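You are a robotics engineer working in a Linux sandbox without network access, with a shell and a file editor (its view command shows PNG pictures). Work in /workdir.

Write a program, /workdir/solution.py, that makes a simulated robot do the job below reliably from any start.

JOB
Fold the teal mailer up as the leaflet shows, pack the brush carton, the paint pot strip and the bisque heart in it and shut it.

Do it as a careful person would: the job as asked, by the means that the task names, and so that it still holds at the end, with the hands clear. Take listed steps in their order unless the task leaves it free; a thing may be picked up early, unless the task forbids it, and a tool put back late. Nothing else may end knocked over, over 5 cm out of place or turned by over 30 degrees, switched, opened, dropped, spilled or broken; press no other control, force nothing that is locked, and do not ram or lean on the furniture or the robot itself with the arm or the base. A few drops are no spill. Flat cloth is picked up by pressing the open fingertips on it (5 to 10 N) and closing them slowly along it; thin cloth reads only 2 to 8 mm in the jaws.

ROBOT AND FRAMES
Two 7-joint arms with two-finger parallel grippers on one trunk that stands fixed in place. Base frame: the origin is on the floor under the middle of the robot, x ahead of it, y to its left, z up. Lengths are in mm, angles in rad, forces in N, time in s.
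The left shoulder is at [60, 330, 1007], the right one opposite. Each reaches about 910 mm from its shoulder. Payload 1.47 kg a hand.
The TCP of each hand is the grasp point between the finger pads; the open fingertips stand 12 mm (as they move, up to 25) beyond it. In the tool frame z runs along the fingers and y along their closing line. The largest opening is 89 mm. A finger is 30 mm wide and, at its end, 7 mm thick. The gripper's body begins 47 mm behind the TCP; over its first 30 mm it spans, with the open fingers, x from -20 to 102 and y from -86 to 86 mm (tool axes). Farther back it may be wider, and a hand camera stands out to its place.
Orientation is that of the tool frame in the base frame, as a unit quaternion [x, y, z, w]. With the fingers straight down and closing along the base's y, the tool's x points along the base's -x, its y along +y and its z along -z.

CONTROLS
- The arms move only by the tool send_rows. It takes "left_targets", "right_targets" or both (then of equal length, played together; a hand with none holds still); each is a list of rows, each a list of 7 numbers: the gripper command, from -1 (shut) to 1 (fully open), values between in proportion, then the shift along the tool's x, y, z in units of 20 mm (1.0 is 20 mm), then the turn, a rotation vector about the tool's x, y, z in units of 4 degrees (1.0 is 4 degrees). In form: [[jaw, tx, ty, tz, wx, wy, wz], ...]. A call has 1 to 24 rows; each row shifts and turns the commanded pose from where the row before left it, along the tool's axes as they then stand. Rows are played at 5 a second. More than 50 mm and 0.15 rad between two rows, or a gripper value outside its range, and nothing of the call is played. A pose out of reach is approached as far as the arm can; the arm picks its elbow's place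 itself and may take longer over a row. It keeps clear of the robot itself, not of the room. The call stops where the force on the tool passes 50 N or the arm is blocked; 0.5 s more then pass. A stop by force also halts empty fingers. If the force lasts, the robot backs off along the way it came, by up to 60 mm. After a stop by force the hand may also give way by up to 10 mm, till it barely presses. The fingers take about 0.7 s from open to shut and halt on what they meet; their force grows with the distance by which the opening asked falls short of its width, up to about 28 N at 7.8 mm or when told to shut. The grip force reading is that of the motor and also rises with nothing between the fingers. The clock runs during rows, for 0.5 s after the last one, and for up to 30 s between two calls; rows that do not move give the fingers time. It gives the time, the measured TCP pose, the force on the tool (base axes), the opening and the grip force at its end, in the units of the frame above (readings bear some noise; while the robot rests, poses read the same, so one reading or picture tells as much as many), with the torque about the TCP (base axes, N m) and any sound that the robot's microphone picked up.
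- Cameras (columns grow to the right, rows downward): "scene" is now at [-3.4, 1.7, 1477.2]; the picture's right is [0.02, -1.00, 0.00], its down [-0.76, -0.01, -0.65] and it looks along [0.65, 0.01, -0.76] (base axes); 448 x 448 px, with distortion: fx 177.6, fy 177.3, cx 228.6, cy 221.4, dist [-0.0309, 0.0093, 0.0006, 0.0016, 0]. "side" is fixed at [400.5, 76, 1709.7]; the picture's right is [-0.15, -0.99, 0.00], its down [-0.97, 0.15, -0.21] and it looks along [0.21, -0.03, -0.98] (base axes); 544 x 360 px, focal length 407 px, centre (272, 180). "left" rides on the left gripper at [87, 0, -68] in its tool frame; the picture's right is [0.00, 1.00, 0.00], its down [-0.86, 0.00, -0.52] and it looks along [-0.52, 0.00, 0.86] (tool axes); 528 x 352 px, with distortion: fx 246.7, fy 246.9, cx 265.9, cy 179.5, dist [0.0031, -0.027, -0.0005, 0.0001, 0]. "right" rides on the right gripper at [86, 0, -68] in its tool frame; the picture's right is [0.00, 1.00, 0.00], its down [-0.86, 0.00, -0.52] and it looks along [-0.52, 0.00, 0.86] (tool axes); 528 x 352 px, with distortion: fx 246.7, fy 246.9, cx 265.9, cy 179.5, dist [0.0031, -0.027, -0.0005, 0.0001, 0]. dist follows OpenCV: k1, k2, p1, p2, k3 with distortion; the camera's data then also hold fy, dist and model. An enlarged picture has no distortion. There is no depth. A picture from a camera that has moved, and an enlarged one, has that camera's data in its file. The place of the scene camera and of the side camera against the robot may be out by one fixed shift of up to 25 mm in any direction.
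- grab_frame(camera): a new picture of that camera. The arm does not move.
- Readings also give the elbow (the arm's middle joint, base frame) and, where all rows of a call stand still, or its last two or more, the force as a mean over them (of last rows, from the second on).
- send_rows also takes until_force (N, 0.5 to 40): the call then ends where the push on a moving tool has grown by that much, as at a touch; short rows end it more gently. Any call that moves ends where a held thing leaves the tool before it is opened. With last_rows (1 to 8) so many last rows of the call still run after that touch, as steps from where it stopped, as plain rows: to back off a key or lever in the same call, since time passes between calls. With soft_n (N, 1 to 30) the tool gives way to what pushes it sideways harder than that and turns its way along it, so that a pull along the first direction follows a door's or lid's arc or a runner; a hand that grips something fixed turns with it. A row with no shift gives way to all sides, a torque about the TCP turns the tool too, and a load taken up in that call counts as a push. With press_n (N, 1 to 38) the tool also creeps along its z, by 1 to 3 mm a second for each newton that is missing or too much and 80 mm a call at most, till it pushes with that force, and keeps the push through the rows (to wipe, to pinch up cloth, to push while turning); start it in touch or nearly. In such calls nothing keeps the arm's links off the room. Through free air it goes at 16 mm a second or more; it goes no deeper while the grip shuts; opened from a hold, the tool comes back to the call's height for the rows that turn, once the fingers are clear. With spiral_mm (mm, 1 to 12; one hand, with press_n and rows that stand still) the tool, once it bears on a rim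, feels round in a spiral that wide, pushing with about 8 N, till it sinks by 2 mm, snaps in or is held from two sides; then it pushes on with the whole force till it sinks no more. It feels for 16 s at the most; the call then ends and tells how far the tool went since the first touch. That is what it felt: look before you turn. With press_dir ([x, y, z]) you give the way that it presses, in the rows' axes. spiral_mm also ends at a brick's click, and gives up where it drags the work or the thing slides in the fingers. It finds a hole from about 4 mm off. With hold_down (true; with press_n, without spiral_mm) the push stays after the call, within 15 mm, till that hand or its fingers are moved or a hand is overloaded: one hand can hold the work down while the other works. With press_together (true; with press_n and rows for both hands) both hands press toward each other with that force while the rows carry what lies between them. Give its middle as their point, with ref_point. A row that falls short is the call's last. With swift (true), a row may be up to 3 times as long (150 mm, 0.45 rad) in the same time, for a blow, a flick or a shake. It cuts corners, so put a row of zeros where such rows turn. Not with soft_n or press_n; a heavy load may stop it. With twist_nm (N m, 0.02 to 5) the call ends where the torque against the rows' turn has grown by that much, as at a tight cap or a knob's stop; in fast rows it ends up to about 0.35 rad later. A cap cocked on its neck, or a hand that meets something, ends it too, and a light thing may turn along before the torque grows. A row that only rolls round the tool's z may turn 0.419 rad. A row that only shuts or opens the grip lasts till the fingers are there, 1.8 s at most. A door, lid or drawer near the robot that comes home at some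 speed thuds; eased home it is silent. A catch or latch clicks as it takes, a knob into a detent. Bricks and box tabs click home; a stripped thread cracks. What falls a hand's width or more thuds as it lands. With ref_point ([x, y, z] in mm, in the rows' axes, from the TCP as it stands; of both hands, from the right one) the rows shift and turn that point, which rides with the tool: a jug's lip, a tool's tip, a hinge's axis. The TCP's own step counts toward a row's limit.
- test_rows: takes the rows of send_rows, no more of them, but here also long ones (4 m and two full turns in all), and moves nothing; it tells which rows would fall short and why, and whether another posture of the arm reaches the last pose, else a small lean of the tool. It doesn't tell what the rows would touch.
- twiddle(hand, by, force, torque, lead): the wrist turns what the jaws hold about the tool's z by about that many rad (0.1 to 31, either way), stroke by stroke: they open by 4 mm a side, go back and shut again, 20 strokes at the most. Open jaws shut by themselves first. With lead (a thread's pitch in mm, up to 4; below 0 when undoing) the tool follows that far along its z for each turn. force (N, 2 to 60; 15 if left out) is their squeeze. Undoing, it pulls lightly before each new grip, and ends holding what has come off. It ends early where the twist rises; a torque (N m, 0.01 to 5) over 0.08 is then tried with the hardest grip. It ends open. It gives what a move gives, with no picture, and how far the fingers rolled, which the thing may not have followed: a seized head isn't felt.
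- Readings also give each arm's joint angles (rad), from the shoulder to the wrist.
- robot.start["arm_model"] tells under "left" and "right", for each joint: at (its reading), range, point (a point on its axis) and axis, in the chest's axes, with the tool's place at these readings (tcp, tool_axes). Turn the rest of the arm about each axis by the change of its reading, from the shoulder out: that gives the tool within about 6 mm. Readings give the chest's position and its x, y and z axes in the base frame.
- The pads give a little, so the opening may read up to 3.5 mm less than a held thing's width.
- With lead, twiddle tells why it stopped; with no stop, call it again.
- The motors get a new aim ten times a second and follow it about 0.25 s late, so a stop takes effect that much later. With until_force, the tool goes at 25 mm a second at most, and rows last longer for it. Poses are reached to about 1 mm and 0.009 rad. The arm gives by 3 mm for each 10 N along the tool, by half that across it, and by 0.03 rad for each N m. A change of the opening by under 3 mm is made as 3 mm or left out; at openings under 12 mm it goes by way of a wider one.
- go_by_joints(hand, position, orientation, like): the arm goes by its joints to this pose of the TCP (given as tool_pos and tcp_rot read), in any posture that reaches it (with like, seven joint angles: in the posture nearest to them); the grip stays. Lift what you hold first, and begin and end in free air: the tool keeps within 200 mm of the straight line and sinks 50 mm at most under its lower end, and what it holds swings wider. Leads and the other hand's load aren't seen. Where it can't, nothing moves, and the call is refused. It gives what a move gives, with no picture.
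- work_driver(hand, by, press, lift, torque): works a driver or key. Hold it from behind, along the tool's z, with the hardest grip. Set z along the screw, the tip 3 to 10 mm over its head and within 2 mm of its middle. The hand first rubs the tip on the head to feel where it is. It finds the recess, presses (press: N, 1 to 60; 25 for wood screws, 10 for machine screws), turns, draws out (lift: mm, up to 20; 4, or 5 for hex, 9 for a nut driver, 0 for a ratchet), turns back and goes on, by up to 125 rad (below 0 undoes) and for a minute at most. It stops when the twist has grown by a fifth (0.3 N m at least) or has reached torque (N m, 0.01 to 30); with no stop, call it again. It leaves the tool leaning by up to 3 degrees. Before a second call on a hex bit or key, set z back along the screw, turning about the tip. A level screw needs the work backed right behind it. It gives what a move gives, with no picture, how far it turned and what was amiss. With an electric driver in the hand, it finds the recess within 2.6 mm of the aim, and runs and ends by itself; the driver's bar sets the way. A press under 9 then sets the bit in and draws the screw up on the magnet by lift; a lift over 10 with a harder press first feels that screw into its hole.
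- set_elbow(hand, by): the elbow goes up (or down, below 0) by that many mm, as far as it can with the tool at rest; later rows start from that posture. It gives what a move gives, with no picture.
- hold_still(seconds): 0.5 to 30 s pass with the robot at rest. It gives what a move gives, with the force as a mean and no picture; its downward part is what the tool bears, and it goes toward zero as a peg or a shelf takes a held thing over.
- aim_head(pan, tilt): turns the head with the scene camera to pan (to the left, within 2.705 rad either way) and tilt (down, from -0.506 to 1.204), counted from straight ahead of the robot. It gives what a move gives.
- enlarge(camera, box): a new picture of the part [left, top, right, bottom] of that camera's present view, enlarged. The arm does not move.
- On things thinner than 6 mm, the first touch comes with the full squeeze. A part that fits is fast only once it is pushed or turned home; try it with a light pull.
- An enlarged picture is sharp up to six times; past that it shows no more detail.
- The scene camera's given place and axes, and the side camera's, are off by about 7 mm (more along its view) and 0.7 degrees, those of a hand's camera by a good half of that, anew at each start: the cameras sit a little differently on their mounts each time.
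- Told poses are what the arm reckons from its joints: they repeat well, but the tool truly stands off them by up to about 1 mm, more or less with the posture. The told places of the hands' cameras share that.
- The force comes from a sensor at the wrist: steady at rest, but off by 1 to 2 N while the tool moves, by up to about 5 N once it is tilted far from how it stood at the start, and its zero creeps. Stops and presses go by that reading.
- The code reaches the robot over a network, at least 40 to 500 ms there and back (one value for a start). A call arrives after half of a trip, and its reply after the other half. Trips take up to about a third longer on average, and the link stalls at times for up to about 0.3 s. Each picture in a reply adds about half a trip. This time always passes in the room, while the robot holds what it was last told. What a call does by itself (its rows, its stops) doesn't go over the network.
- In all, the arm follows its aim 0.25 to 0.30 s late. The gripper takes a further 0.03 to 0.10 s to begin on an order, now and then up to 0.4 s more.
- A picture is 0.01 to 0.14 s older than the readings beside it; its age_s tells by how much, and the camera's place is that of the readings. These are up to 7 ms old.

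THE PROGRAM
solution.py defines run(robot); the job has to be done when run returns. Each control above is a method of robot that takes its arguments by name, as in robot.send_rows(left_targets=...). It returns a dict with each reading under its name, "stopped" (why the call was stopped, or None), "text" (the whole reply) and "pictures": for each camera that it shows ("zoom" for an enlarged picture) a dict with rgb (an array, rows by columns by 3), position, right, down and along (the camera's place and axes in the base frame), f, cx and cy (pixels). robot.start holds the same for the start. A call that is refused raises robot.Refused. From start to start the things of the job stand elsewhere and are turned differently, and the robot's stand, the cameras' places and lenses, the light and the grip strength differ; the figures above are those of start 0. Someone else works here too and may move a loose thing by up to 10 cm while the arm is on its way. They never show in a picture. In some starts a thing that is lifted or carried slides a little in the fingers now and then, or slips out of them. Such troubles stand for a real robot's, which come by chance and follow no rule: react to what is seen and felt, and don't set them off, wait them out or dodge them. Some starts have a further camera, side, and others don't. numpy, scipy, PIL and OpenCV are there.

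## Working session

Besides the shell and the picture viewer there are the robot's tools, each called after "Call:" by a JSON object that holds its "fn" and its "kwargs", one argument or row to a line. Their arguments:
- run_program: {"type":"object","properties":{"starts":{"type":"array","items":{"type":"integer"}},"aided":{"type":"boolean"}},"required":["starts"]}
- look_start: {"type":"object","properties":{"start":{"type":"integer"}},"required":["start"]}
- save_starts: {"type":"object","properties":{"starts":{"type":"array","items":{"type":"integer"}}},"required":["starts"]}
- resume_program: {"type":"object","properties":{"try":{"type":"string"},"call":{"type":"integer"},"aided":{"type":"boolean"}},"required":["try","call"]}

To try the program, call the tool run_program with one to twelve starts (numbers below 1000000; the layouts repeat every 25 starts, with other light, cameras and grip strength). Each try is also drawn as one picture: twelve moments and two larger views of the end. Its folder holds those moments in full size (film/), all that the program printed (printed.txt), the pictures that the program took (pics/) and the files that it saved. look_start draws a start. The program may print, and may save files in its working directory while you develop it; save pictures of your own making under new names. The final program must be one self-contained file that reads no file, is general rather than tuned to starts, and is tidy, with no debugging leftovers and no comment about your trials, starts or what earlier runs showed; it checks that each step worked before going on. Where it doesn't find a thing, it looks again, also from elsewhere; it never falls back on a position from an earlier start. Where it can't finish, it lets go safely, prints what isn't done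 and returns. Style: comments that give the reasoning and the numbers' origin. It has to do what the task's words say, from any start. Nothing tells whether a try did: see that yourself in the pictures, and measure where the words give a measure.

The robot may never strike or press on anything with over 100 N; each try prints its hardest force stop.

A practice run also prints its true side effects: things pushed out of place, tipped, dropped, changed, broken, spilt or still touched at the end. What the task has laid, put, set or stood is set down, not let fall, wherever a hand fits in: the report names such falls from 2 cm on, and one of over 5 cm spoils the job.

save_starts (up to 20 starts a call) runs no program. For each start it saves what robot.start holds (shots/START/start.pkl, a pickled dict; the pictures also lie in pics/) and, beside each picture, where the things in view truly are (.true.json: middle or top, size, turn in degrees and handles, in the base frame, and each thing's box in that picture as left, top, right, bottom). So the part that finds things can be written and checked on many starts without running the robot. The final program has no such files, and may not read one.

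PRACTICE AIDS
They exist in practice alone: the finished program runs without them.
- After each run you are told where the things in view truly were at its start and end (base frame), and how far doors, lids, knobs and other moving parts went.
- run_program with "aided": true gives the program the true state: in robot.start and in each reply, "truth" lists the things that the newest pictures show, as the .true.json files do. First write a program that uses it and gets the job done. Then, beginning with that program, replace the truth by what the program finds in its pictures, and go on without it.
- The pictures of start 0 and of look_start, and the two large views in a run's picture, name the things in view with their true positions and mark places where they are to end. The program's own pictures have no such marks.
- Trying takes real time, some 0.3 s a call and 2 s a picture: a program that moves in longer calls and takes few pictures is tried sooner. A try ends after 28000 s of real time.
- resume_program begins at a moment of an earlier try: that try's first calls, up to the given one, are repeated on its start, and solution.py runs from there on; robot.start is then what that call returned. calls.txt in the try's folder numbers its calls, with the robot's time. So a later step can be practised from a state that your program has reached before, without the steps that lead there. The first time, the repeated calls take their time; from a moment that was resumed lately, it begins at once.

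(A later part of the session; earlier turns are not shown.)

Call:
{"fn": "run_program", "kwargs": {
  "starts": [402,403,406,408,413,414,416,417,418,422,423,424]
}}

```text
start 402: the program ran to its end; ended at 1098 s after 616 calls; force stops 0; side effects: none; picture: runs/071_start402/film.png
truly, at the start (base frame, mm): teal mailer middle [592.0, 64.0, 751.0], turned -75.0 degrees; brush carton middle [790.0, -256.0, 758.0], turned -161.0 degrees; teal mailer inside top [596.0, 65.0, 753.0], turned -75.0 degrees; paint pot strip middle [741.0, 358.0, 758.0], turned 46.0 degrees; bisque heart middle [547.0, -150.0, 758.0], turned 60.0 degrees; drying fan plug middle [565.0, -372.0, 865.0], turned 0.0 degrees; teal mailer left front ear middle [496.0, 141.0, 751.0], turned to -0.0 degrees (shut 90.0, open 0.0); teal mailer left inner wall middle [546.0, 233.0, 751.0], turned to -0.0 degrees (shut 90.0, open 0.0); teal mailer left wall top middle [554.0, 203.0, 751.0], turned to -0.0 degrees (shut 90.0, open 0.0); teal mailer left outer wall middle [563.0, 173.0, 751.0], turned to -0.0 degrees (shut 90.0, open 0.0); teal mailer right front ear middle [548.0, -51.0, 751.0], turned to -0.0 degrees (shut 90.0, open 0.0); teal mailer front wall middle [521.0, 45.0, 751.0], turned to 0.0 degrees (shut 90.0, open 0.0); teal mailer right inner wall middle [638.0, -104.0, 751.0], turned to -0.0 degrees (shut 90.0, open 0.0); teal mailer left back ear middle [636.0, 179.0, 751.0], turned to 0.0 degrees (shut 90.0, open 0.0); teal mailer right wall top middle [630.0, -74.0, 751.0], turned to -0.0 degrees (shut 90.0, open 0.0); teal mailer right outer wall middle [621.0, -44.0, 751.0], turned to -0.0 degrees (shut 90.0, open 0.0)
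truly, at the end (base frame, mm): teal mailer middle [596.0, 177.0, 751.0], turned -88.0 degrees; brush carton middle [583.0, 177.0, 761.0], turned -88.0 degrees; teal mailer inside top [600.0, 178.0, 753.0], turned -88.0 degrees; paint pot strip middle [614.0, 178.0, 761.0], turned 92.0 degrees; bisque heart middle [601.0, 179.0, 777.0], turned -178.0 degrees; teal mailer left wall top middle [593.0, 258.0, 809.0], turned to 88.7 degrees (shut 90.0, open 0.0); teal mailer right wall top middle [598.0, 97.0, 808.0], turned to 92.3 degrees (shut 90.0, open 0.0); teal mailer left outer wall middle [593.0, 261.0, 780.0], turned to 89.5 degrees (shut 90.0, open 0.0); teal mailer right outer wall middle [598.0, 94.0, 780.0], turned to 89.5 degrees (shut 90.0, open 0.0); teal mailer right front ear middle [572.0, 97.0, 779.0], turned to 89.4 degrees (shut 90.0, open 0.0); teal mailer left front ear middle [567.0, 257.0, 779.0], turned to 89.4 degrees (shut 90.0, open 0.0); teal mailer left inner wall middle [593.0, 254.0, 781.0], turned to 90.6 degrees (shut 90.0, open 0.0); teal mailer right inner wall middle [598.0, 101.0, 781.0], turned to 87.0 degrees (shut 90.0, open 0.0); teal mailer right lid wing middle [599.0, 105.0, 786.0], turned to 89.1 degrees (shut 90.0, open 0.0); teal mailer left back ear middle [619.0, 258.0, 778.0], turned to 89.4 degrees (shut 90.0, open 0.0); teal mailer left lid wing middle [595.0, 247.0, 786.0], turned to 95.7 degrees (shut 90.0, open 0.0)
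truly, parts that move: teal mailer left front ear turns from 90 (shut) to 0 (open) degrees: -0 at the start, -4.5 to 165.2 on the way, 89.4 at the end; teal mailer left inner wall turns from 90 (shut) to 0 (open) degrees: -0 at the start, -0 to 108.6 on the way, 90.6 at the end; teal mailer left wall top turns from 90 (shut) to 0 (open) degrees: -0 at the start, -0 to 98.7 on the way, 88.7 at the end; teal mailer left outer wall turns from 90 (shut) to 0 (open) degrees: -0 at the start, -0.1 to 90.6 on the way, 89.5 at the end; teal mailer right front ear turns from 90 (shut) to 0 (open) degrees: -0 at the start, -4.5 to 167.7 on the way, 89.4 at the end; teal mailer front wall turns from 90 (shut) to 0 (open) degrees: 0 at the start, -2 to 136.9 on the way, 89.2 at the end; teal mailer right inner wall turns from 90 (shut) to 0 (open) degrees: -0 at the start, -0 to 109.7 on the way, 87 at the end; teal mailer left back ear turns from 90 (shut) to 0 (open) degrees: 0 at the start, -27.9 to 172 on the way, 89.4 at the end
find the mailer and the things
make room for the work
lift the back wall
fold the back wall up
lift the front wall
fold the front wall up
fold the left front ear in
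fold the left back ear in
fold the right front ear in
fold the right back ear in
roll the right wall over
roll the left wall over
pack the brush carton
pack the paint pot strip
pack the bisque heart
fold the left wing in
fold the right wing and the tuck flap in
shut the lid
The mailer is folded, packed and shut.

start 403: the program ran to its end; ended at 1074 s after 580 calls; force stops 0; side effects: none; picture: runs/071_start403/film.png
truly, at the start (base frame, mm): teal mailer middle [505.0, 60.0, 751.0], turned -92.0 degrees; brush carton middle [744.0, -162.0, 758.0], turned -123.0 degrees; teal mailer inside top [509.0, 60.0, 753.0], turned -92.0 degrees; paint pot strip middle [551.0, 357.0, 758.0], turned 63.0 degrees; bisque heart middle [542.0, -198.0, 758.0], turned 140.0 degrees; teal mailer right inner wall middle [498.0, -115.0, 751.0], turned to -0.0 degrees (shut 90.0, open 0.0); teal mailer right wall top middle [499.0, -84.0, 751.0], turned to -0.0 degrees (shut 90.0, open 0.0); teal mailer right front ear middle [429.0, -36.0, 751.0], turned to -0.0 degrees (shut 90.0, open 0.0); teal mailer right outer wall middle [501.0, -52.0, 751.0], turned to -0.0 degrees (shut 90.0, open 0.0); drying fan plug middle [515.0, -322.0, 865.0], turned 0.0 degrees; teal mailer right back ear middle [573.0, -42.0, 751.0], turned to 0.0 degrees (shut 90.0, open 0.0); teal mailer front wall middle [431.0, 63.0, 751.0], turned to -0.0 degrees (shut 90.0, open 0.0); teal mailer right lid wing middle [647.0, -38.0, 751.0], turned to 0.0 degrees (shut 90.0, open 0.0); teal mailer left front ear middle [436.0, 162.0, 751.0], turned to -0.0 degrees (shut 90.0, open 0.0); teal mailer back wall middle [579.0, 57.0, 751.0], turned to -0.0 degrees (shut 90.0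, open 0.0); teal mailer left outer wall middle [509.0, 172.0, 751.0], turned to -0.0 degrees (shut 90.0, open 0.0)
truly, at the end (base frame, mm): teal mailer middle [576.0, 230.0, 751.0], turned -88.0 degrees; brush carton middle [562.0, 229.0, 761.0], turned -88.0 degrees; teal mailer inside top [580.0, 230.0, 753.0], turned -88.0 degrees; paint pot strip middle [598.0, 230.0, 761.0], turned 92.0 degrees; bisque heart middle [582.0, 229.0, 777.0], turned -87.0 degrees; teal mailer left wall top middle [573.0, 310.0, 809.0], turned to 89.9 degrees (shut 90.0, open 0.0); teal mailer right wall top middle [579.0, 150.0, 808.0], turned to 92.1 degrees (shut 90.0, open 0.0); teal mailer left outer wall middle [572.0, 313.0, 780.0], turned to 89.5 degrees (shut 90.0, open 0.0); teal mailer left front ear middle [546.0, 309.0, 779.0], turned to 89.4 degrees (shut 90.0, open 0.0); teal mailer left inner wall middle [573.0, 306.0, 781.0], turned to 89.4 degrees (shut 90.0, open 0.0); teal mailer right outer wall middle [580.0, 146.0, 780.0], turned to 89.5 degrees (shut 90.0, open 0.0); teal mailer right front ear middle [553.0, 149.0, 779.0], turned to 89.4 degrees (shut 90.0, open 0.0); teal mailer left lid wing middle [575.0, 300.0, 786.0], turned to 94.2 degrees (shut 90.0, open 0.0); teal mailer left back ear middle [598.0, 311.0, 778.0], turned to 89.4 degrees (shut 90.0, open 0.0); teal mailer right inner wall middle [579.0, 154.0, 781.0], turned to 87.2 degrees (shut 90.0, open 0.0); teal mailer right lid wing middle [581.0, 158.0, 786.0], turned to 89.1 degrees (shut 90.0, open 0.0)
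truly, parts that move: teal mailer right inner wall turns from 90 (shut) to 0 (open) degrees: -0 at the start, -0 to 110.8 on the way, 87.2 at the end; teal mailer right wall top turns from 90 (shut) to 0 (open) degrees: -0 at the start, -0 to 92.1 on the way, 92.1 at the end; teal mailer right front ear turns from 90 (shut) to 0 (open) degrees: -0 at the start, -6.2 to 168.2 on the way, 89.4 at the end; teal mailer right outer wall turns from 90 (shut) to 0 (open) degrees: -0 at the start, -0.1 to 90.7 on the way, 89.5 at the end; teal mailer right back ear turns from 90 (shut) to 0 (open) degrees: 0 at the start, -30.5 to 172 on the way, 89.4 at the end; teal mailer front wall turns from 90 (shut) to 0 (open) degrees: -0 at the start, -2 to 137.7 on the way, 89.2 at the end; teal mailer right lid wing turns from 90 (shut) to 0 (open) degrees: 0 at the start, 0 to 172 on the way, 89.1 at the end; teal mailer left front ear turns from 90 (shut) to 0 (open) degrees: -0 at the start, -6.2 to 170.9 on the way, 89.4 at the end
find the mailer and the things
make room for the work
lift the back wall
fold the back wall up
lift the front wall
fold the front wall up
fold the left front ear in
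fold the left back ear in
fold the right front ear in
fold the right back ear in
roll the right wall over
roll the left wall over
pack the brush carton
pack the paint pot strip
pack the bisque heart
fold the left wing in
fold the right wing and the tuck flap in
shut the lid
The mailer is folded, packed and shut.

start 406: the program ran to its end; ended at 1176 s after 591 calls; force stops 0; side effects: none; picture: runs/071_start406/film.png
truly, at the start (base frame, mm): teal mailer middle [576.0, 113.0, 751.0], turned -125.0 degrees; brush carton middle [756.0, -226.0, 758.0], turned 111.0 degrees; teal mailer inside top [579.0, 111.0, 753.0], turned -125.0 degrees; paint pot strip middle [533.0, 317.0, 758.0], turned 97.0 degrees; bisque heart middle [651.0, -131.0, 758.0], turned -107.0 degrees; teal mailer right inner wall middle [475.0, -29.0, 751.0], turned to -0.0 degrees (shut 90.0, open 0.0); teal mailer right wall top middle [493.0, -4.0, 751.0], turned to -0.0 degrees (shut 90.0, open 0.0); teal mailer right outer wall middle [511.0, 22.0, 751.0], turned to -0.0 degrees (shut 90.0, open 0.0); teal mailer right back ear middle [577.0, -10.0, 751.0], turned to 0.0 degrees (shut 90.0, open 0.0); teal mailer front wall middle [516.0, 156.0, 751.0], turned to 0.0 degrees (shut 90.0, open 0.0); teal mailer right front ear middle [459.0, 74.0, 751.0], turned to -0.0 degrees (shut 90.0, open 0.0); teal mailer left front ear middle [574.0, 236.0, 751.0], turned to -0.0 degrees (shut 90.0, open 0.0); teal mailer right lid wing middle [642.0, -47.0, 751.0], turned to 0.0 degrees (shut 90.0, open 0.0); teal mailer left outer wall middle [641.0, 204.0, 751.0], turned to -0.0 degrees (shut 90.0, open 0.0); teal mailer left wall top middle [659.0, 230.0,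 751.0], turned to -0.0 degrees (shut 90.0, open 0.0); teal mailer back wall middle [636.0, 70.0, 751.0], turned to -0.0 degrees (shut 90.0, open 0.0)
truly, at the end (base frame, mm): teal mailer middle [577.0, 176.0, 751.0], turned -91.0 degrees; brush carton middle [566.0, 176.0, 761.0], turned 90.0 degrees; teal mailer inside top [581.0, 176.0, 753.0], turned -91.0 degrees; paint pot strip middle [600.0, 175.0, 761.0], turned -90.0 degrees; bisque heart middle [576.0, 177.0, 777.0], turned 0.0 degrees; teal mailer left wall top middle [579.0, 256.0, 809.0], turned to 90.3 degrees (shut 90.0, open 0.0); teal mailer right wall top middle [576.0, 96.0, 808.0], turned to 93.4 degrees (shut 90.0, open 0.0); teal mailer left outer wall middle [579.0, 259.0, 780.0], turned to 89.5 degrees (shut 90.0, open 0.0); teal mailer right outer wall middle [576.0, 92.0, 780.0], turned to 89.5 degrees (shut 90.0, open 0.0); teal mailer left front ear middle [552.0, 256.0, 779.0], turned to 89.4 degrees (shut 90.0, open 0.0); teal mailer right front ear middle [550.0, 96.0, 779.0], turned to 89.4 degrees (shut 90.0, open 0.0); teal mailer left inner wall middle [578.0, 252.0, 781.0], turned to 89.0 degrees (shut 90.0, open 0.0); teal mailer right inner wall middle [576.0, 100.0, 780.0], turned to 85.8 degrees (shut 90.0, open 0.0); teal mailer right lid wing middle [578.0, 104.0, 786.0], turned to 89.1 degrees (shut 90.0, open 0.0); teal mailer left lid wing middle [580.0, 246.0, 786.0], turned to 96.2 degrees (shut 90.0, open 0.0); teal mailer left back ear middle [604.0, 256.0, 778.0], turned to 89.4 degrees (shut 90.0, open 0.0)
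truly, parts that move: teal mailer right inner wall turns from 90 (shut) to 0 (open) degrees: -0 at the start, -0 to 108.8 on the way, 85.8 at the end; teal mailer right wall top turns from 90 (shut) to 0 (open) degrees: -0 at the start, -0 to 94 on the way, 93.4 at the end; teal mailer right outer wall turns from 90 (shut) to 0 (open) degrees: -0 at the start, -0 to 90.6 on the way, 89.5 at the end; teal mailer right back ear turns from 90 (shut) to 0 (open) degrees: 0 at the start, -27.9 to 172 on the way, 89.4 at the end; teal mailer front wall turns from 90 (shut) to 0 (open) degrees: 0 at the start, -1.9 to 137.6 on the way, 89.2 at the end; teal mailer right front ear turns from 90 (shut) to 0 (open) degrees: -0 at the start, -5.9 to 167.7 on the way, 89.4 at the end; teal mailer left front ear turns from 90 (shut) to 0 (open) degrees: -0 at the start, -5.9 to 164.3 on the way, 89.4 at the end; teal mailer right lid wing turns from 90 (shut) to 0 (open) degrees: 0 at the start, 0 to 172 on the way, 89.1 at the end
find the mailer and the things
make room for the work
lift the back wall
fold the back wall up
lift the front wall
fold the front wall up
fold the left front ear in
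fold the left back ear in
fold the right front ear in
fold the right back ear in
roll the right wall over
roll the left wall over
pack the brush carton
pack the paint pot strip
pack the bisque heart
fold the left wing in
fold the right wing and the tuck flap in
shut the lid
The mailer is folded, packed and shut.

start 408: the program ran to its end; ended at 1060 s after 615 calls; force stops 0; side effects: none; picture: runs/071_start408/film.png
truly, at the start (base frame, mm): teal mailer middle [538.0, -20.0, 751.0], turned -105.0 degrees; brush carton middle [749.0, -222.0, 758.0], turned 16.0 degrees; teal mailer inside top [542.0, -21.0, 753.0], turned -105.0 degrees; paint pot strip middle [508.0, 271.0, 758.0], turned -48.0 degrees; bisque heart middle [582.0, -317.0, 758.0], turned 61.0 degrees; teal mailer left front ear middle [493.0, 95.0, 751.0], turned to -0.0 degrees (shut 90.0, open 0.0); teal mailer right inner wall middle [494.0, -189.0, 751.0], turned to -0.0 degrees (shut 90.0, open 0.0); teal mailer left outer wall middle [566.0, 89.0, 751.0], turned to -0.0 degrees (shut 90.0, open 0.0); teal mailer left wall top middle [574.0, 119.0, 751.0], turned to -0.0 degrees (shut 90.0, open 0.0); teal mailer front wall middle [467.0, -1.0, 751.0], turned to 0.0 degrees (shut 90.0, open 0.0); teal mailer left inner wall middle [582.0, 149.0, 751.0], turned to -0.0 degrees (shut 90.0, open 0.0); teal mailer right wall top middle [502.0, -159.0, 751.0], turned to -0.0 degrees (shut 90.0, open 0.0); teal mailer right outer wall middle [510.0, -128.0, 751.0], turned to -0.0 degrees (shut 90.0, open 0.0); teal mailer right front ear middle [443.0, -98.0, 751.0], turned to -0.0 degrees (shut 90.0, open 0.0); teal mailer left back ear middle [633.0, 58.0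, 751.0], turned to 0.0 degrees (shut 90.0, open 0.0); teal mailer right back ear middle [583.0, -134.0, 751.0], turned to 0.0 degrees (shut 90.0, open 0.0)
truly, at the end (base frame, mm): teal mailer middle [573.0, 90.0, 751.0], turned -90.0 degrees; brush carton middle [561.0, 89.0, 761.0], turned -90.0 degrees; teal mailer inside top [577.0, 90.0, 753.0], turned -90.0 degrees; bisque heart middle [580.0, 90.0, 777.0], turned -178.0 degrees; teal mailer left wall top middle [573.0, 171.0, 809.0], turned to 89.4 degrees (shut 90.0, open 0.0); teal mailer right wall top middle [574.0, 10.0, 808.0], turned to 92.0 degrees (shut 90.0, open 0.0); teal mailer left outer wall middle [573.0, 174.0, 780.0], turned to 89.5 degrees (shut 90.0, open 0.0); teal mailer right outer wall middle [574.0, 7.0, 780.0], turned to 89.5 degrees (shut 90.0, open 0.0); teal mailer left front ear middle [547.0, 170.0, 779.0], turned to 89.4 degrees (shut 90.0, open 0.0); teal mailer right front ear middle [548.0, 10.0, 779.0], turned to 89.3 degrees (shut 90.0, open 0.0); teal mailer left inner wall middle [573.0, 167.0, 781.0], turned to 89.8 degrees (shut 90.0, open 0.0); teal mailer right inner wall middle [574.0, 14.0, 781.0], turned to 87.3 degrees (shut 90.0, open 0.0); teal mailer right lid wing middle [576.0, 18.0, 786.0], turned to 89.0 degrees (shut 90.0, open 0.0); teal mailer left lid wing middle [575.0, 161.0, 786.0], turned to 95.2 degrees (shut 90.0, open 0.0); teal mailer left back ear middle [598.0, 171.0, 778.0], turned to 89.4 degrees (shut 90.0, open 0.0); teal mailer right back ear middle [599.0, 10.0, 778.0], turned to 89.4 degrees (shut 90.0, open 0.0)
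truly, parts that move: teal mailer left front ear turns from 90 (shut) to 0 (open) degrees: -0 at the start, -6.2 to 166.2 on the way, 89.4 at the end; teal mailer right inner wall turns from 90 (shut) to 0 (open) degrees: -0 at the start, -0 to 110.1 on the way, 87.3 at the end; teal mailer left outer wall turns from 90 (shut) to 0 (open) degrees: -0 at the start, -0.1 to 90.6 on the way, 89.5 at the end; teal mailer left wall top turns from 90 (shut) to 0 (open) degrees: -0 at the start, -0 to 99 on the way, 89.4 at the end; teal mailer front wall turns from 90 (shut) to 0 (open) degrees: 0 at the start, -1.8 to 137.7 on the way, 89.3 at the end; teal mailer left inner wall turns from 90 (shut) to 0 (open) degrees: -0 at the start, -0 to 109.5 on the way, 89.8 at the end; teal mailer right wall top turns from 90 (shut) to 0 (open) degrees: -0 at the start, -0 to 92 on the way, 92 at the end; teal mailer right outer wall turns from 90 (shut) to 0 (open) degrees: -0 at the start, -0 to 90.6 on the way, 89.5 at the end
find the mailer and the things
make room for the work
lift the back wall
fold the back wall up
lift the front wall
fold the front wall up
fold the left front ear in
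fold the left back ear in
fold the right front ear in
fold the right back ear in
roll the right wall over
roll the left wall over
pack the brush carton
pack the paint pot strip
pack the bisque heart
fold the left wing in
fold the right wing and the tuck flap in
shut the lid
The mailer is folded, packed and shut.

start 413: the program ran to its end; ended at 1001 s after 574 calls; force stops 0; side effects: none; picture: runs/071_start413/film.png
truly, at the start (base frame, mm): teal mailer middle [564.0, -7.0, 751.0], turned -112.0 degrees; brush carton middle [695.0, -283.0, 758.0], turned 51.0 degrees; teal mailer inside top [568.0, -8.0, 753.0], turned -112.0 degrees; paint pot strip middle [549.0, 260.0, 758.0], turned 172.0 degrees; bisque heart middle [579.0, -236.0, 758.0], turned -124.0 degrees; drying fan plug middle [515.0, -422.0, 865.0], turned 0.0 degrees; teal mailer right inner wall middle [499.0, -169.0, 751.0], turned to -0.0 degrees (shut 90.0, open 0.0); teal mailer right wall top middle [510.0, -140.0, 751.0], turned to -0.0 degrees (shut 90.0, open 0.0); teal mailer right back ear middle [594.0, -126.0, 751.0], turned to 0.0 degrees (shut 90.0, open 0.0); teal mailer right lid wing middle [665.0, -147.0, 751.0], turned to 0.0 degrees (shut 90.0, open 0.0); teal mailer right outer wall middle [522.0, -111.0, 751.0], turned to -0.0 degrees (shut 90.0, open 0.0); teal mailer right front ear middle [460.0, -72.0, 751.0], turned to -0.0 degrees (shut 90.0, open 0.0); teal mailer left front ear middle [535.0, 113.0, 751.0], turned to -0.0 degrees (shut 90.0, open 0.0); teal mailer back wall middle [633.0, -35.0, 751.0], turned to -0.0 degrees (shut 90.0, open 0.0); teal mailer lid middle [700.0, -62.0, 751.0], turned to -0.0 degrees (shut 90.0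, open 0.0); teal mailer front wall middle [496.0, 21.0, 751.0], turned to 0.0 degrees (shut 90.0, open 0.0)
truly, at the end (base frame, mm): teal mailer middle [575.0, 125.0, 751.0], turned -90.0 degrees; brush carton middle [564.0, 124.0, 761.0], turned -90.0 degrees; teal mailer inside top [579.0, 126.0, 753.0], turned -90.0 degrees; paint pot strip middle [599.0, 126.0, 761.0], turned -90.0 degrees; bisque heart middle [581.0, 126.0, 777.0], turned 1.0 degrees; teal mailer left wall top middle [574.0, 206.0, 809.0], turned to 89.6 degrees (shut 90.0, open 0.0); teal mailer right wall top middle [575.0, 45.0, 808.0], turned to 91.8 degrees (shut 90.0, open 0.0); teal mailer left outer wall middle [574.0, 209.0, 780.0], turned to 89.5 degrees (shut 90.0, open 0.0); teal mailer right outer wall middle [575.0, 42.0, 780.0], turned to 89.5 degrees (shut 90.0, open 0.0); teal mailer right front ear middle [549.0, 45.0, 779.0], turned to 89.3 degrees (shut 90.0, open 0.0); teal mailer left front ear middle [548.0, 205.0, 779.0], turned to 89.4 degrees (shut 90.0, open 0.0); teal mailer left inner wall middle [574.0, 202.0, 781.0], turned to 89.7 degrees (shut 90.0, open 0.0); teal mailer right inner wall middle [575.0, 49.0, 781.0], turned to 87.5 degrees (shut 90.0, open 0.0); teal mailer right lid wing middle [577.0, 53.0, 786.0], turned to 89.0 degrees (shut 90.0, open 0.0); teal mailer left lid wing middle [576.0, 196.0, 786.0], turned to 93.7 degrees (shut 90.0, open 0.0); teal mailer left back ear middle [599.0, 206.0, 778.0], turned to 89.4 degrees (shut 90.0, open 0.0)
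truly, parts that move: teal mailer right inner wall turns from 90 (shut) to 0 (open) degrees: -0 at the start, -0 to 110.8 on the way, 87.5 at the end; teal mailer right wall top turns from 90 (shut) to 0 (open) degrees: -0 at the start, -0 to 91.8 on the way, 91.8 at the end; teal mailer right back ear turns from 90 (shut) to 0 (open) degrees: 0 at the start, -33.9 to 172 on the way, 89.4 at the end; teal mailer right lid wing turns from 90 (shut) to 0 (open) degrees: 0 at the start, 0 to 172 on the way, 89 at the end; teal mailer right outer wall turns from 90 (shut) to 0 (open) degrees: -0 at the start, -0 to 90.6 on the way, 89.5 at the end; teal mailer right front ear turns from 90 (shut) to 0 (open) degrees: -0 at the start, -6.2 to 167.2 on the way, 89.3 at the end; teal mailer left front ear turns from 90 (shut) to 0 (open) degrees: -0 at the start, -6.2 to 167 on the way, 89.4 at the end; teal mailer back wall turns from 90 (shut) to 0 (open) degrees: -0 at the start, -0.1 to 148.4 on the way, 91.1 at the end
find the mailer and the things
make room for the work
lift the back wall
fold the back wall up
lift the front wall
fold the front wall up
fold the left front ear in
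fold the left back ear in
fold the right front ear in
fold the right back ear in
roll the right wall over
roll the left wall over
pack the brush carton
pack the paint pot strip
pack the bisque heart
fold the left wing in
fold the right wing and the tuck flap in
shut the lid
The mailer is folded, packed and shut.

start 414: the program ran to its end; ended at 1062 s after 598 calls; force stops 0; side effects: none; picture: runs/071_start414/film.png
truly, at the start (base frame, mm): teal mailer middle [601.0, 33.0, 751.0], turned -65.0 degrees; brush carton middle [701.0, -282.0, 758.0], turned -93.0 degrees; teal mailer inside top [605.0, 35.0, 753.0], turned -65.0 degrees; paint pot strip middle [633.0, 297.0, 758.0], turned 5.0 degrees; bisque heart middle [573.0, -199.0, 758.0], turned 149.0 degrees; teal mailer left front ear middle [494.0, 93.0, 751.0], turned to -0.0 degrees (shut 90.0, open 0.0); teal mailer left inner wall middle [529.0, 192.0, 751.0], turned to -0.0 degrees (shut 90.0, open 0.0); teal mailer left wall top middle [541.0, 164.0, 751.0], turned to -0.0 degrees (shut 90.0, open 0.0); teal mailer left outer wall middle [555.0, 135.0, 751.0], turned to -0.0 degrees (shut 90.0, open 0.0); teal mailer right front ear middle [577.0, -87.0, 751.0], turned to -0.0 degrees (shut 90.0, open 0.0); teal mailer right inner wall middle [674.0, -126.0, 751.0], turned to -0.0 degrees (shut 90.0, open 0.0); teal mailer front wall middle [534.0, 2.0, 751.0], turned to 0.0 degrees (shut 90.0, open 0.0); teal mailer right wall top middle [661.0, -98.0, 751.0], turned to -0.0 degrees (shut 90.0, open 0.0); teal mailer left back ear middle [626.0, 154.0, 751.0], turned to 0.0 degrees (shut 90.0, open 0.0); teal mailer right outer wall middle [648.0, -69.0, 751.0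], turned to -0.0 degrees (shut 90.0, open 0.0); drying fan cord middle [538.0, -520.0, 765.0]
truly, at the end (base frame, mm): teal mailer middle [573.0, 132.0, 751.0], turned -89.0 degrees; brush carton middle [559.0, 131.0, 761.0], turned -89.0 degrees; teal mailer inside top [577.0, 132.0, 753.0], turned -89.0 degrees; paint pot strip middle [596.0, 132.0, 761.0], turned 91.0 degrees; bisque heart middle [578.0, 132.0, 777.0], turned 180.0 degrees; teal mailer left wall top middle [572.0, 212.0, 809.0], turned to 89.6 degrees (shut 90.0, open 0.0); teal mailer right wall top middle [574.0, 52.0, 808.0], turned to 92.4 degrees (shut 90.0, open 0.0); teal mailer left outer wall middle [572.0, 215.0, 780.0], turned to 89.5 degrees (shut 90.0, open 0.0); teal mailer right outer wall middle [574.0, 48.0, 780.0], turned to 89.5 degrees (shut 90.0, open 0.0); teal mailer left front ear middle [546.0, 212.0, 779.0], turned to 89.4 degrees (shut 90.0, open 0.0); teal mailer right front ear middle [548.0, 51.0, 779.0], turned to 89.3 degrees (shut 90.0, open 0.0); teal mailer left inner wall middle [572.0, 208.0, 781.0], turned to 89.6 degrees (shut 90.0, open 0.0); teal mailer right inner wall middle [574.0, 55.0, 781.0], turned to 86.9 degrees (shut 90.0, open 0.0); teal mailer left lid wing middle [574.0, 202.0, 786.0], turned to 94.0 degrees (shut 90.0, open 0.0); teal mailer right lid wing middle [576.0, 60.0, 786.0], turned to 89.1 degrees (shut 90.0, open 0.0); teal mailer left back ear middle [597.0, 212.0, 778.0], turned to 89.4 degrees (shut 90.0, open 0.0)
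truly, parts that move: teal mailer left front ear turns from 90 (shut) to 0 (open) degrees: -0 at the start, -6 to 164.3 on the way, 89.4 at the end; teal mailer left inner wall turns from 90 (shut) to 0 (open) degrees: -0 at the start, -0 to 108.5 on the way, 89.6 at the end; teal mailer left wall top turns from 90 (shut) to 0 (open) degrees: -0 at the start, -0 to 98.5 on the way, 89.6 at the end; teal mailer left outer wall turns from 90 (shut) to 0 (open) degrees: -0 at the start, -1.9 to 90.6 on the way, 89.5 at the end; teal mailer right front ear turns from 90 (shut) to 0 (open) degrees: -0 at the start, -6 to 167.3 on the way, 89.3 at the end; teal mailer right inner wall turns from 90 (shut) to 0 (open) degrees: -0 at the start, -0 to 110.4 on the way, 86.9 at the end; teal mailer front wall turns from 90 (shut) to 0 (open) degrees: 0 at the start, -1.8 to 137.6 on the way, 89.2 at the end; teal mailer right wall top turns from 90 (shut) to 0 (open) degrees: -0 at the start, -0 to 92.4 on the way, 92.4 at the end
find the mailer and the things
make room for the work
lift the back wall
fold the back wall up
lift the front wall
fold the front wall up
fold the left front ear in
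fold the left back ear in
fold the right front ear in
fold the right back ear in
roll the right wall over
roll the left wall over
pack the brush carton
pack the paint pot strip
pack the bisque heart
fold the left wing in
fold the right wing and the tuck flap in
shut the lid
The mailer is folded, packed and shut.

start 416: the program ran to its end; ended at 1217 s after 696 calls; force stops 0; side effects: none; picture: runs/071_start416/film.png
truly, at the start (base frame, mm): teal mailer middle [559.0, 62.0, 751.0], turned -66.0 degrees; brush carton middle [769.0, -75.0, 758.0], turned -33.0 degrees; teal mailer inside top [562.0, 64.0, 753.0], turned -66.0 degrees; paint pot strip middle [772.0, 377.0, 758.0], turned -123.0 degrees; bisque heart middle [511.0, -119.0, 758.0], turned 33.0 degrees; drying fan plug middle [515.0, -322.0, 865.0], turned 0.0 degrees; teal mailer left inner wall middle [487.0, 222.0, 751.0], turned to -0.0 degrees (shut 90.0, open 0.0); teal mailer left wall top middle [500.0, 194.0, 751.0], turned to -0.0 degrees (shut 90.0, open 0.0); teal mailer left outer wall middle [513.0, 164.0, 751.0], turned to -0.0 degrees (shut 90.0, open 0.0); teal mailer left back ear middle [584.0, 183.0, 751.0], turned to 0.0 degrees (shut 90.0, open 0.0); teal mailer left front ear middle [452.0, 124.0, 751.0], turned to -0.0 degrees (shut 90.0, open 0.0); teal mailer right front ear middle [533.0, -58.0, 751.0], turned to -0.0 degrees (shut 90.0, open 0.0); teal mailer left lid wing middle [654.0, 206.0, 751.0], turned to 0.0 degrees (shut 90.0, open 0.0); teal mailer front wall middle [491.0, 32.0, 751.0], turned to 0.0 degrees (shut 90.0, open 0.0); teal mailer right wall top middle [617.0, -69.0, 751.0], turned to -0.0 degrees (shut 90.0, open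 0.0); teal mailer right inner wall middle [630.0, -98.0, 751.0], turned to -0.0 degrees (shut 90.0, open 0.0)
truly, at the end (base frame, mm): teal mailer middle [577.0, 220.0, 751.0], turned -89.0 degrees; brush carton middle [567.0, 219.0, 761.0], turned -90.0 degrees; teal mailer inside top [581.0, 220.0, 753.0], turned -89.0 degrees; paint pot strip middle [601.0, 220.0, 761.0], turned -89.0 degrees; bisque heart middle [582.0, 221.0, 777.0], turned -178.0 degrees; teal mailer left wall top middle [576.0, 300.0, 809.0], turned to 88.8 degrees (shut 90.0, open 0.0); teal mailer right wall top middle [579.0, 140.0, 808.0], turned to 94.1 degrees (shut 90.0, open 0.0); teal mailer left outer wall middle [576.0, 304.0, 780.0], turned to 89.5 degrees (shut 90.0, open 0.0); teal mailer left front ear middle [550.0, 300.0, 779.0], turned to 89.4 degrees (shut 90.0, open 0.0); teal mailer left inner wall middle [576.0, 297.0, 781.0], turned to 90.5 degrees (shut 90.0, open 0.0); teal mailer right outer wall middle [579.0, 137.0, 780.0], turned to 89.5 degrees (shut 90.0, open 0.0); teal mailer left lid wing middle [578.0, 291.0, 786.0], turned to 93.8 degrees (shut 90.0, open 0.0); teal mailer left back ear middle [602.0, 301.0, 778.0], turned to 89.4 degrees (shut 90.0, open 0.0); teal mailer right front ear middle [552.0, 140.0, 779.0], turned to 89.4 degrees (shut 90.0, open 0.0); teal mailer right inner wall middle [578.0, 144.0, 780.0], turned to 85.2 degrees (shut 90.0, open 0.0); teal mailer right lid wing middle [580.0, 148.0, 786.0], turned to 89.0 degrees (shut 90.0, open 0.0)
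truly, parts that move: teal mailer left inner wall turns from 90 (shut) to 0 (open) degrees: -0 at the start, -0 to 108.5 on the way, 90.5 at the end; teal mailer left wall top turns from 90 (shut) to 0 (open) degrees: -0 at the start, -0 to 99.1 on the way, 88.8 at the end; teal mailer left outer wall turns from 90 (shut) to 0 (open) degrees: -0 at the start, -0.6 to 90.6 on the way, 89.5 at the end; teal mailer left back ear turns from 90 (shut) to 0 (open) degrees: 0 at the start, -31.3 to 172 on the way, 89.4 at the end; teal mailer left front ear turns from 90 (shut) to 0 (open) degrees: -0 at the start, -4.5 to 167.8 on the way, 89.4 at the end; teal mailer right front ear turns from 90 (shut) to 0 (open) degrees: -0 at the start, -4.5 to 166.5 on the way, 89.4 at the end; teal mailer left lid wing turns from 90 (shut) to 0 (open) degrees: 0 at the start, 0 to 172 on the way, 93.8 at the end; teal mailer front wall turns from 90 (shut) to 0 (open) degrees: 0 at the start, -2.2 to 136.9 on the way, 89.2 at the end
find the mailer and the things
make room for the work
lift the back wall
fold the back wall up
lift the front wall
fold the front wall up
fold the left front ear in
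fold the left back ear in
fold the right front ear in
fold the right back ear in
roll the right wall over
roll the left wall over
pack the brush carton
pack the paint pot strip
pack the bisque heart
fold the left wing in
fold the right wing and the tuck flap in
shut the lid
The mailer is folded, packed and shut.

start 417: the program ran to its end; ended at 947 s after 561 calls; force stops 0; side effects: none; picture: runs/071_start417/film.png
truly, at the start (base frame, mm): teal mailer middle [537.0, 80.0, 751.0], turned -122.0 degrees; brush carton middle [701.0, -199.0, 758.0], turned 163.0 degrees; teal mailer inside top [541.0, 78.0, 753.0], turned -122.0 degrees; paint pot strip middle [534.0, 282.0, 758.0], turned 57.0 degrees; bisque heart middle [501.0, -205.0, 758.0], turned -78.0 degrees; drying fan plug middle [515.0, -372.0, 865.0], turned 0.0 degrees; teal mailer right inner wall middle [444.0, -68.0, 751.0], turned to -0.0 degrees (shut 90.0, open 0.0); teal mailer front wall middle [475.0, 120.0, 751.0], turned to 0.0 degrees (shut 90.0, open 0.0); teal mailer right wall top middle [460.0, -41.0, 751.0], turned to -0.0 degrees (shut 90.0, open 0.0); teal mailer left front ear middle [530.0, 203.0, 751.0], turned to -0.0 degrees (shut 90.0, open 0.0); teal mailer right outer wall middle [477.0, -14.0, 751.0], turned to -0.0 degrees (shut 90.0, open 0.0); teal mailer right front ear middle [423.0, 35.0, 751.0], turned to -0.0 degrees (shut 90.0, open 0.0); teal mailer right back ear middle [545.0, -43.0, 751.0], turned to 0.0 degrees (shut 90.0, open 0.0); teal mailer left outer wall middle [597.0, 175.0, 751.0], turned to -0.0 degrees (shut 90.0, open 0.0); teal mailer right lid wing middle [611.0, -76.0, 751.0], turned to 0.0 degrees (shut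 90.0, open 0.0); teal mailer left wall top middle [615.0, 201.0, 751.0], turned to -0.0 degrees (shut 90.0, open 0.0)
truly, at the end (base frame, mm): teal mailer middle [579.0, 178.0, 751.0], turned -89.0 degrees; brush carton middle [567.0, 177.0, 761.0], turned -90.0 degrees; teal mailer inside top [583.0, 178.0, 753.0], turned -89.0 degrees; paint pot strip middle [601.0, 178.0, 761.0], turned 90.0 degrees; bisque heart middle [585.0, 177.0, 777.0], turned 0.0 degrees; teal mailer left wall top middle [578.0, 258.0, 809.0], turned to 89.7 degrees (shut 90.0, open 0.0); teal mailer right wall top middle [580.0, 97.0, 808.0], turned to 92.4 degrees (shut 90.0, open 0.0); teal mailer left outer wall middle [578.0, 261.0, 780.0], turned to 89.5 degrees (shut 90.0, open 0.0); teal mailer left front ear middle [552.0, 257.0, 779.0], turned to 89.4 degrees (shut 90.0, open 0.0); teal mailer left inner wall middle [578.0, 254.0, 781.0], turned to 89.6 degrees (shut 90.0, open 0.0); teal mailer right outer wall middle [580.0, 94.0, 780.0], turned to 89.5 degrees (shut 90.0, open 0.0); teal mailer left lid wing middle [580.0, 248.0, 786.0], turned to 93.3 degrees (shut 90.0, open 0.0); teal mailer right front ear middle [554.0, 97.0, 779.0], turned to 89.4 degrees (shut 90.0, open 0.0); teal mailer left back ear middle [604.0, 258.0, 778.0], turned to 89.4 degrees (shut 90.0, open 0.0); teal mailer right inner wall middle [580.0, 101.0, 781.0], turned to 86.9 degrees (shut 90.0, open 0.0); teal mailer right lid wing middle [582.0, 105.0, 786.0], turned to 89.1 degrees (shut 90.0, open 0.0)
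truly, parts that move: teal mailer right inner wall turns from 90 (shut) to 0 (open) degrees: -0 at the start, -0 to 109.5 on the way, 86.9 at the end; teal mailer front wall turns from 90 (shut) to 0 (open) degrees: 0 at the start, -2.2 to 137 on the way, 89.2 at the end; teal mailer right wall top turns from 90 (shut) to 0 (open) degrees: -0 at the start, -0 to 93.5 on the way, 92.4 at the end; teal mailer left front ear turns from 90 (shut) to 0 (open) degrees: -0 at the start, -4.7 to 167.8 on the way, 89.4 at the end; teal mailer right outer wall turns from 90 (shut) to 0 (open) degrees: -0 at the start, -0 to 90.6 on the way, 89.5 at the end; teal mailer right front ear turns from 90 (shut) to 0 (open) degrees: -0 at the start, -4.7 to 167.3 on the way, 89.4 at the end; teal mailer right back ear turns from 90 (shut) to 0 (open) degrees: 0 at the start, -28.3 to 172 on the way, 89.4 at the end; teal mailer left outer wall turns from 90 (shut) to 0 (open) degrees: -0 at the start, -1 to 90.6 on the way, 89.5 at the end
find the mailer and the things
make room for the work
lift the back wall
fold the back wall up
lift the front wall
fold the front wall up
fold the left front ear in
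fold the left back ear in
fold the right front ear in
fold the right back ear in
roll the right wall over
roll the left wall over
pack the brush carton
pack the paint pot strip
pack the bisque heart
fold the left wing in
fold the right wing and the tuck flap in
shut the lid
The mailer is folded, packed and shut.

start 418: the program ran to its end; ended at 1207 s after 631 calls; force stops 0; side effects: none; picture: runs/071_start418/film.png
truly, at the start (base frame, mm): teal mailer middle [592.0, -118.0, 751.0], turned -110.0 degrees; brush carton middle [717.0, -356.0, 758.0], turned 10.0 degrees; teal mailer inside top [595.0, -119.0, 753.0], turned -110.0 degrees; paint pot strip middle [689.0, 220.0, 758.0], turned -102.0 degrees; bisque heart middle [622.0, -328.0, 758.0], turned -72.0 degrees; teal mailer left front ear middle [558.0, 0.0, 751.0], turned to -0.0 degrees (shut 90.0, open 0.0); teal mailer right front ear middle [489.0, -187.0, 751.0], turned to -0.0 degrees (shut 90.0, open 0.0); teal mailer right inner wall middle [532.0, -282.0, 751.0], turned to -0.0 degrees (shut 90.0, open 0.0); drying fan plug middle [515.0, -522.0, 865.0], turned 0.0 degrees; teal mailer left inner wall middle [651.0, 46.0, 751.0], turned to -0.0 degrees (shut 90.0, open 0.0); teal mailer left wall top middle [641.0, 17.0, 751.0], turned to -0.0 degrees (shut 90.0, open 0.0); teal mailer right wall top middle [542.0, -253.0, 751.0], turned to -0.0 degrees (shut 90.0, open 0.0); teal mailer front wall middle [522.0, -93.0, 751.0], turned to 0.0 degrees (shut 90.0, open 0.0); teal mailer left outer wall middle [630.0, -13.0, 751.0], turned to -0.0 degrees (shut 90.0, open 0.0); teal mailer right outer wall middle [553.0, -223.0, 751.0], turned to -0.0 degrees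 (shut 90.0, open 0.0); teal mailer right back ear middle [626.0, -236.0, 751.0], turned to 0.0 degrees (shut 90.0, open 0.0)
truly, at the end (base frame, mm): teal mailer middle [577.0, 94.0, 751.0], turned -90.0 degrees; brush carton middle [564.0, 93.0, 761.0], turned 89.0 degrees; teal mailer inside top [581.0, 94.0, 753.0], turned -90.0 degrees; paint pot strip middle [599.0, 90.0, 761.0], turned 89.0 degrees; bisque heart middle [583.0, 93.0, 777.0], turned 89.0 degrees; teal mailer left wall top middle [577.0, 175.0, 808.0], turned to 93.8 degrees (shut 90.0, open 0.0); teal mailer right wall top middle [576.0, 14.0, 808.0], turned to 92.4 degrees (shut 90.0, open 0.0); teal mailer left outer wall middle [577.0, 178.0, 780.0], turned to 89.5 degrees (shut 90.0, open 0.0); teal mailer left front ear middle [551.0, 175.0, 779.0], turned to 89.5 degrees (shut 90.0, open 0.0); teal mailer right outer wall middle [576.0, 11.0, 780.0], turned to 89.5 degrees (shut 90.0, open 0.0); teal mailer left inner wall middle [577.0, 171.0, 780.0], turned to 85.4 degrees (shut 90.0, open 0.0); teal mailer left lid wing middle [579.0, 165.0, 786.0], turned to 93.6 degrees (shut 90.0, open 0.0); teal mailer right front ear middle [550.0, 14.0, 779.0], turned to 89.4 degrees (shut 90.0, open 0.0); teal mailer left back ear middle [603.0, 174.0, 778.0], turned to 89.4 degrees (shut 90.0, open 0.0); teal mailer right inner wall middle [576.0, 18.0, 781.0], turned to 86.9 degrees (shut 90.0, open 0.0); teal mailer right lid wing middle [578.0, 22.0, 786.0], turned to 89.0 degrees (shut 90.0, open 0.0)
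truly, parts that move: teal mailer left front ear turns from 90 (shut) to 0 (open) degrees: -0 at the start, -7.1 to 169.5 on the way, 89.5 at the end; teal mailer right front ear turns from 90 (shut) to 0 (open) degrees: -0 at the start, -7.1 to 167.1 on the way, 89.4 at the end; teal mailer right inner wall turns from 90 (shut) to 0 (open) degrees: -0 at the start, -0 to 109.4 on the way, 86.9 at the end; teal mailer left inner wall turns from 90 (shut) to 0 (open) degrees: -0 at the start, -0 to 109.8 on the way, 85.4 at the end; teal mailer left wall top turns from 90 (shut) to 0 (open) degrees: -0 at the start, -0 to 99.1 on the way, 93.8 at the end; teal mailer right wall top turns from 90 (shut) to 0 (open) degrees: -0 at the start, -0 to 93.3 on the way, 92.4 at the end; teal mailer front wall turns from 90 (shut) to 0 (open) degrees: 0 at the start, -2.3 to 138.2 on the way, 89.3 at the end; teal mailer left outer wall turns from 90 (shut) to 0 (open) degrees: -0 at the start, -0.1 to 90.6 on the way, 89.5 at the end
find the mailer and the things
make room for the work
  starting over, as the paint pot strip is not in the jaws; they read 15.2 mm
lift the back wall
fold the back wall up
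lift the front wall
fold the front wall up
fold the left front ear in
fold the left back ear in
fold the right front ear in
fold the right back ear in
roll the right wall over
roll the left wall over
pack the brush carton
pack the paint pot strip
pack the bisque heart
fold the left wing in
fold the right wing and the tuck flap in
shut the lid
The mailer is folded, packed and shut.

start 422: the program ran to its end; ended at 1369 s after 677 calls; force stops 0; side effects: none; picture: runs/071_start422/film.png
truly, at the start (base frame, mm): teal mailer middle [601.0, 207.0, 751.0], turned 156.0 degrees; brush carton middle [721.0, -85.0, 758.0], turned -24.0 degrees; teal mailer inside top [600.0, 203.0, 753.0], turned 156.0 degrees; paint pot strip middle [568.0, 405.0, 758.0], turned -124.0 degrees; bisque heart middle [538.0, -160.0, 758.0], turned 169.0 degrees; teal mailer right inner wall middle [441.0, 278.0, 751.0], turned to -0.0 degrees (shut 90.0, open 0.0); teal mailer right wall top middle [470.0, 265.0, 751.0], turned to -0.0 degrees (shut 90.0, open 0.0); teal mailer right outer wall middle [499.0, 252.0, 751.0], turned to -0.0 degrees (shut 90.0, open 0.0); teal mailer right front ear middle [540.0, 313.0, 751.0], turned to -0.0 degrees (shut 90.0, open 0.0); teal mailer right back ear middle [481.0, 181.0, 751.0], turned to 0.0 degrees (shut 90.0, open 0.0); drying fan plug middle [515.0, -322.0, 865.0], turned 0.0 degrees; teal mailer right lid wing middle [458.0, 111.0, 751.0], turned to 0.0 degrees (shut 90.0, open 0.0); teal mailer front wall middle [631.0, 274.0, 751.0], turned to 0.0 degrees (shut 90.0, open 0.0); teal mailer back wall middle [571.0, 139.0, 751.0], turned to -0.0 degrees (shut 90.0, open 0.0); teal mailer tuck flap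 middle [514.0, 10.0, 751.0], turned to -0.0 degrees (shut 90.0, open 0.0); teal mailer lid middle [542.0, 73.0, 751.0], turned to -0.0 degrees (shut 90.0, open 0.0)
truly, at the end (base frame, mm): teal mailer middle [579.0, 229.0, 751.0], turned -88.0 degrees; brush carton middle [566.0, 228.0, 761.0], turned -89.0 degrees; teal mailer inside top [583.0, 230.0, 753.0], turned -88.0 degrees; paint pot strip middle [603.0, 229.0, 761.0], turned 92.0 degrees; bisque heart middle [586.0, 230.0, 777.0], turned -88.0 degrees; teal mailer left wall top middle [576.0, 310.0, 809.0], turned to 90.1 degrees (shut 90.0, open 0.0); teal mailer right wall top middle [582.0, 149.0, 808.0], turned to 92.1 degrees (shut 90.0, open 0.0); teal mailer left outer wall middle [576.0, 313.0, 780.0], turned to 89.5 degrees (shut 90.0, open 0.0); teal mailer left front ear middle [550.0, 309.0, 779.0], turned to 89.3 degrees (shut 90.0, open 0.0); teal mailer left inner wall middle [577.0, 306.0, 781.0], turned to 89.2 degrees (shut 90.0, open 0.0); teal mailer right outer wall middle [582.0, 146.0, 780.0], turned to 89.5 degrees (shut 90.0, open 0.0); teal mailer left lid wing middle [578.0, 300.0, 786.0], turned to 94.8 degrees (shut 90.0, open 0.0); teal mailer left back ear middle [602.0, 310.0, 778.0], turned to 89.4 degrees (shut 90.0, open 0.0); teal mailer right front ear middle [555.0, 148.0, 779.0], turned to 89.4 degrees (shut 90.0, open 0.0); teal mailer right inner wall middle [581.0, 153.0, 781.0], turned to 87.1 degrees (shut 90.0, open 0.0); teal mailer right lid wing middle [583.0, 157.0, 786.0], turned to 89.1 degrees (shut 90.0, open 0.0)
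truly, parts that move: teal mailer right inner wall turns from 90 (shut) to 0 (open) degrees: -0 at the start, -0 to 109.6 on the way, 87.1 at the end; teal mailer right wall top turns from 90 (shut) to 0 (open) degrees: -0 at the start, -0 to 92.1 on the way, 92.1 at the end; teal mailer right outer wall turns from 90 (shut) to 0 (open) degrees: -0 at the start, -0 to 90.6 on the way, 89.5 at the end; teal mailer right front ear turns from 90 (shut) to 0 (open) degrees: -0 at the start, -5.4 to 166.5 on the way, 89.4 at the end; teal mailer right back ear turns from 90 (shut) to 0 (open) degrees: 0 at the start, -28.2 to 172 on the way, 89.4 at the end; teal mailer right lid wing turns from 90 (shut) to 0 (open) degrees: 0 at the start, -0.1 to 172 on the way, 89.1 at the end; teal mailer front wall turns from 90 (shut) to 0 (open) degrees: 0 at the start, -1.9 to 137.3 on the way, 89.2 at the end; teal mailer back wall turns from 90 (shut) to 0 (open) degrees: -0 at the start, -0.1 to 147.1 on the way, 91.2 at the end
find the mailer and the things
make room for the work
lift the back wall
fold the back wall up
lift the front wall
fold the front wall up
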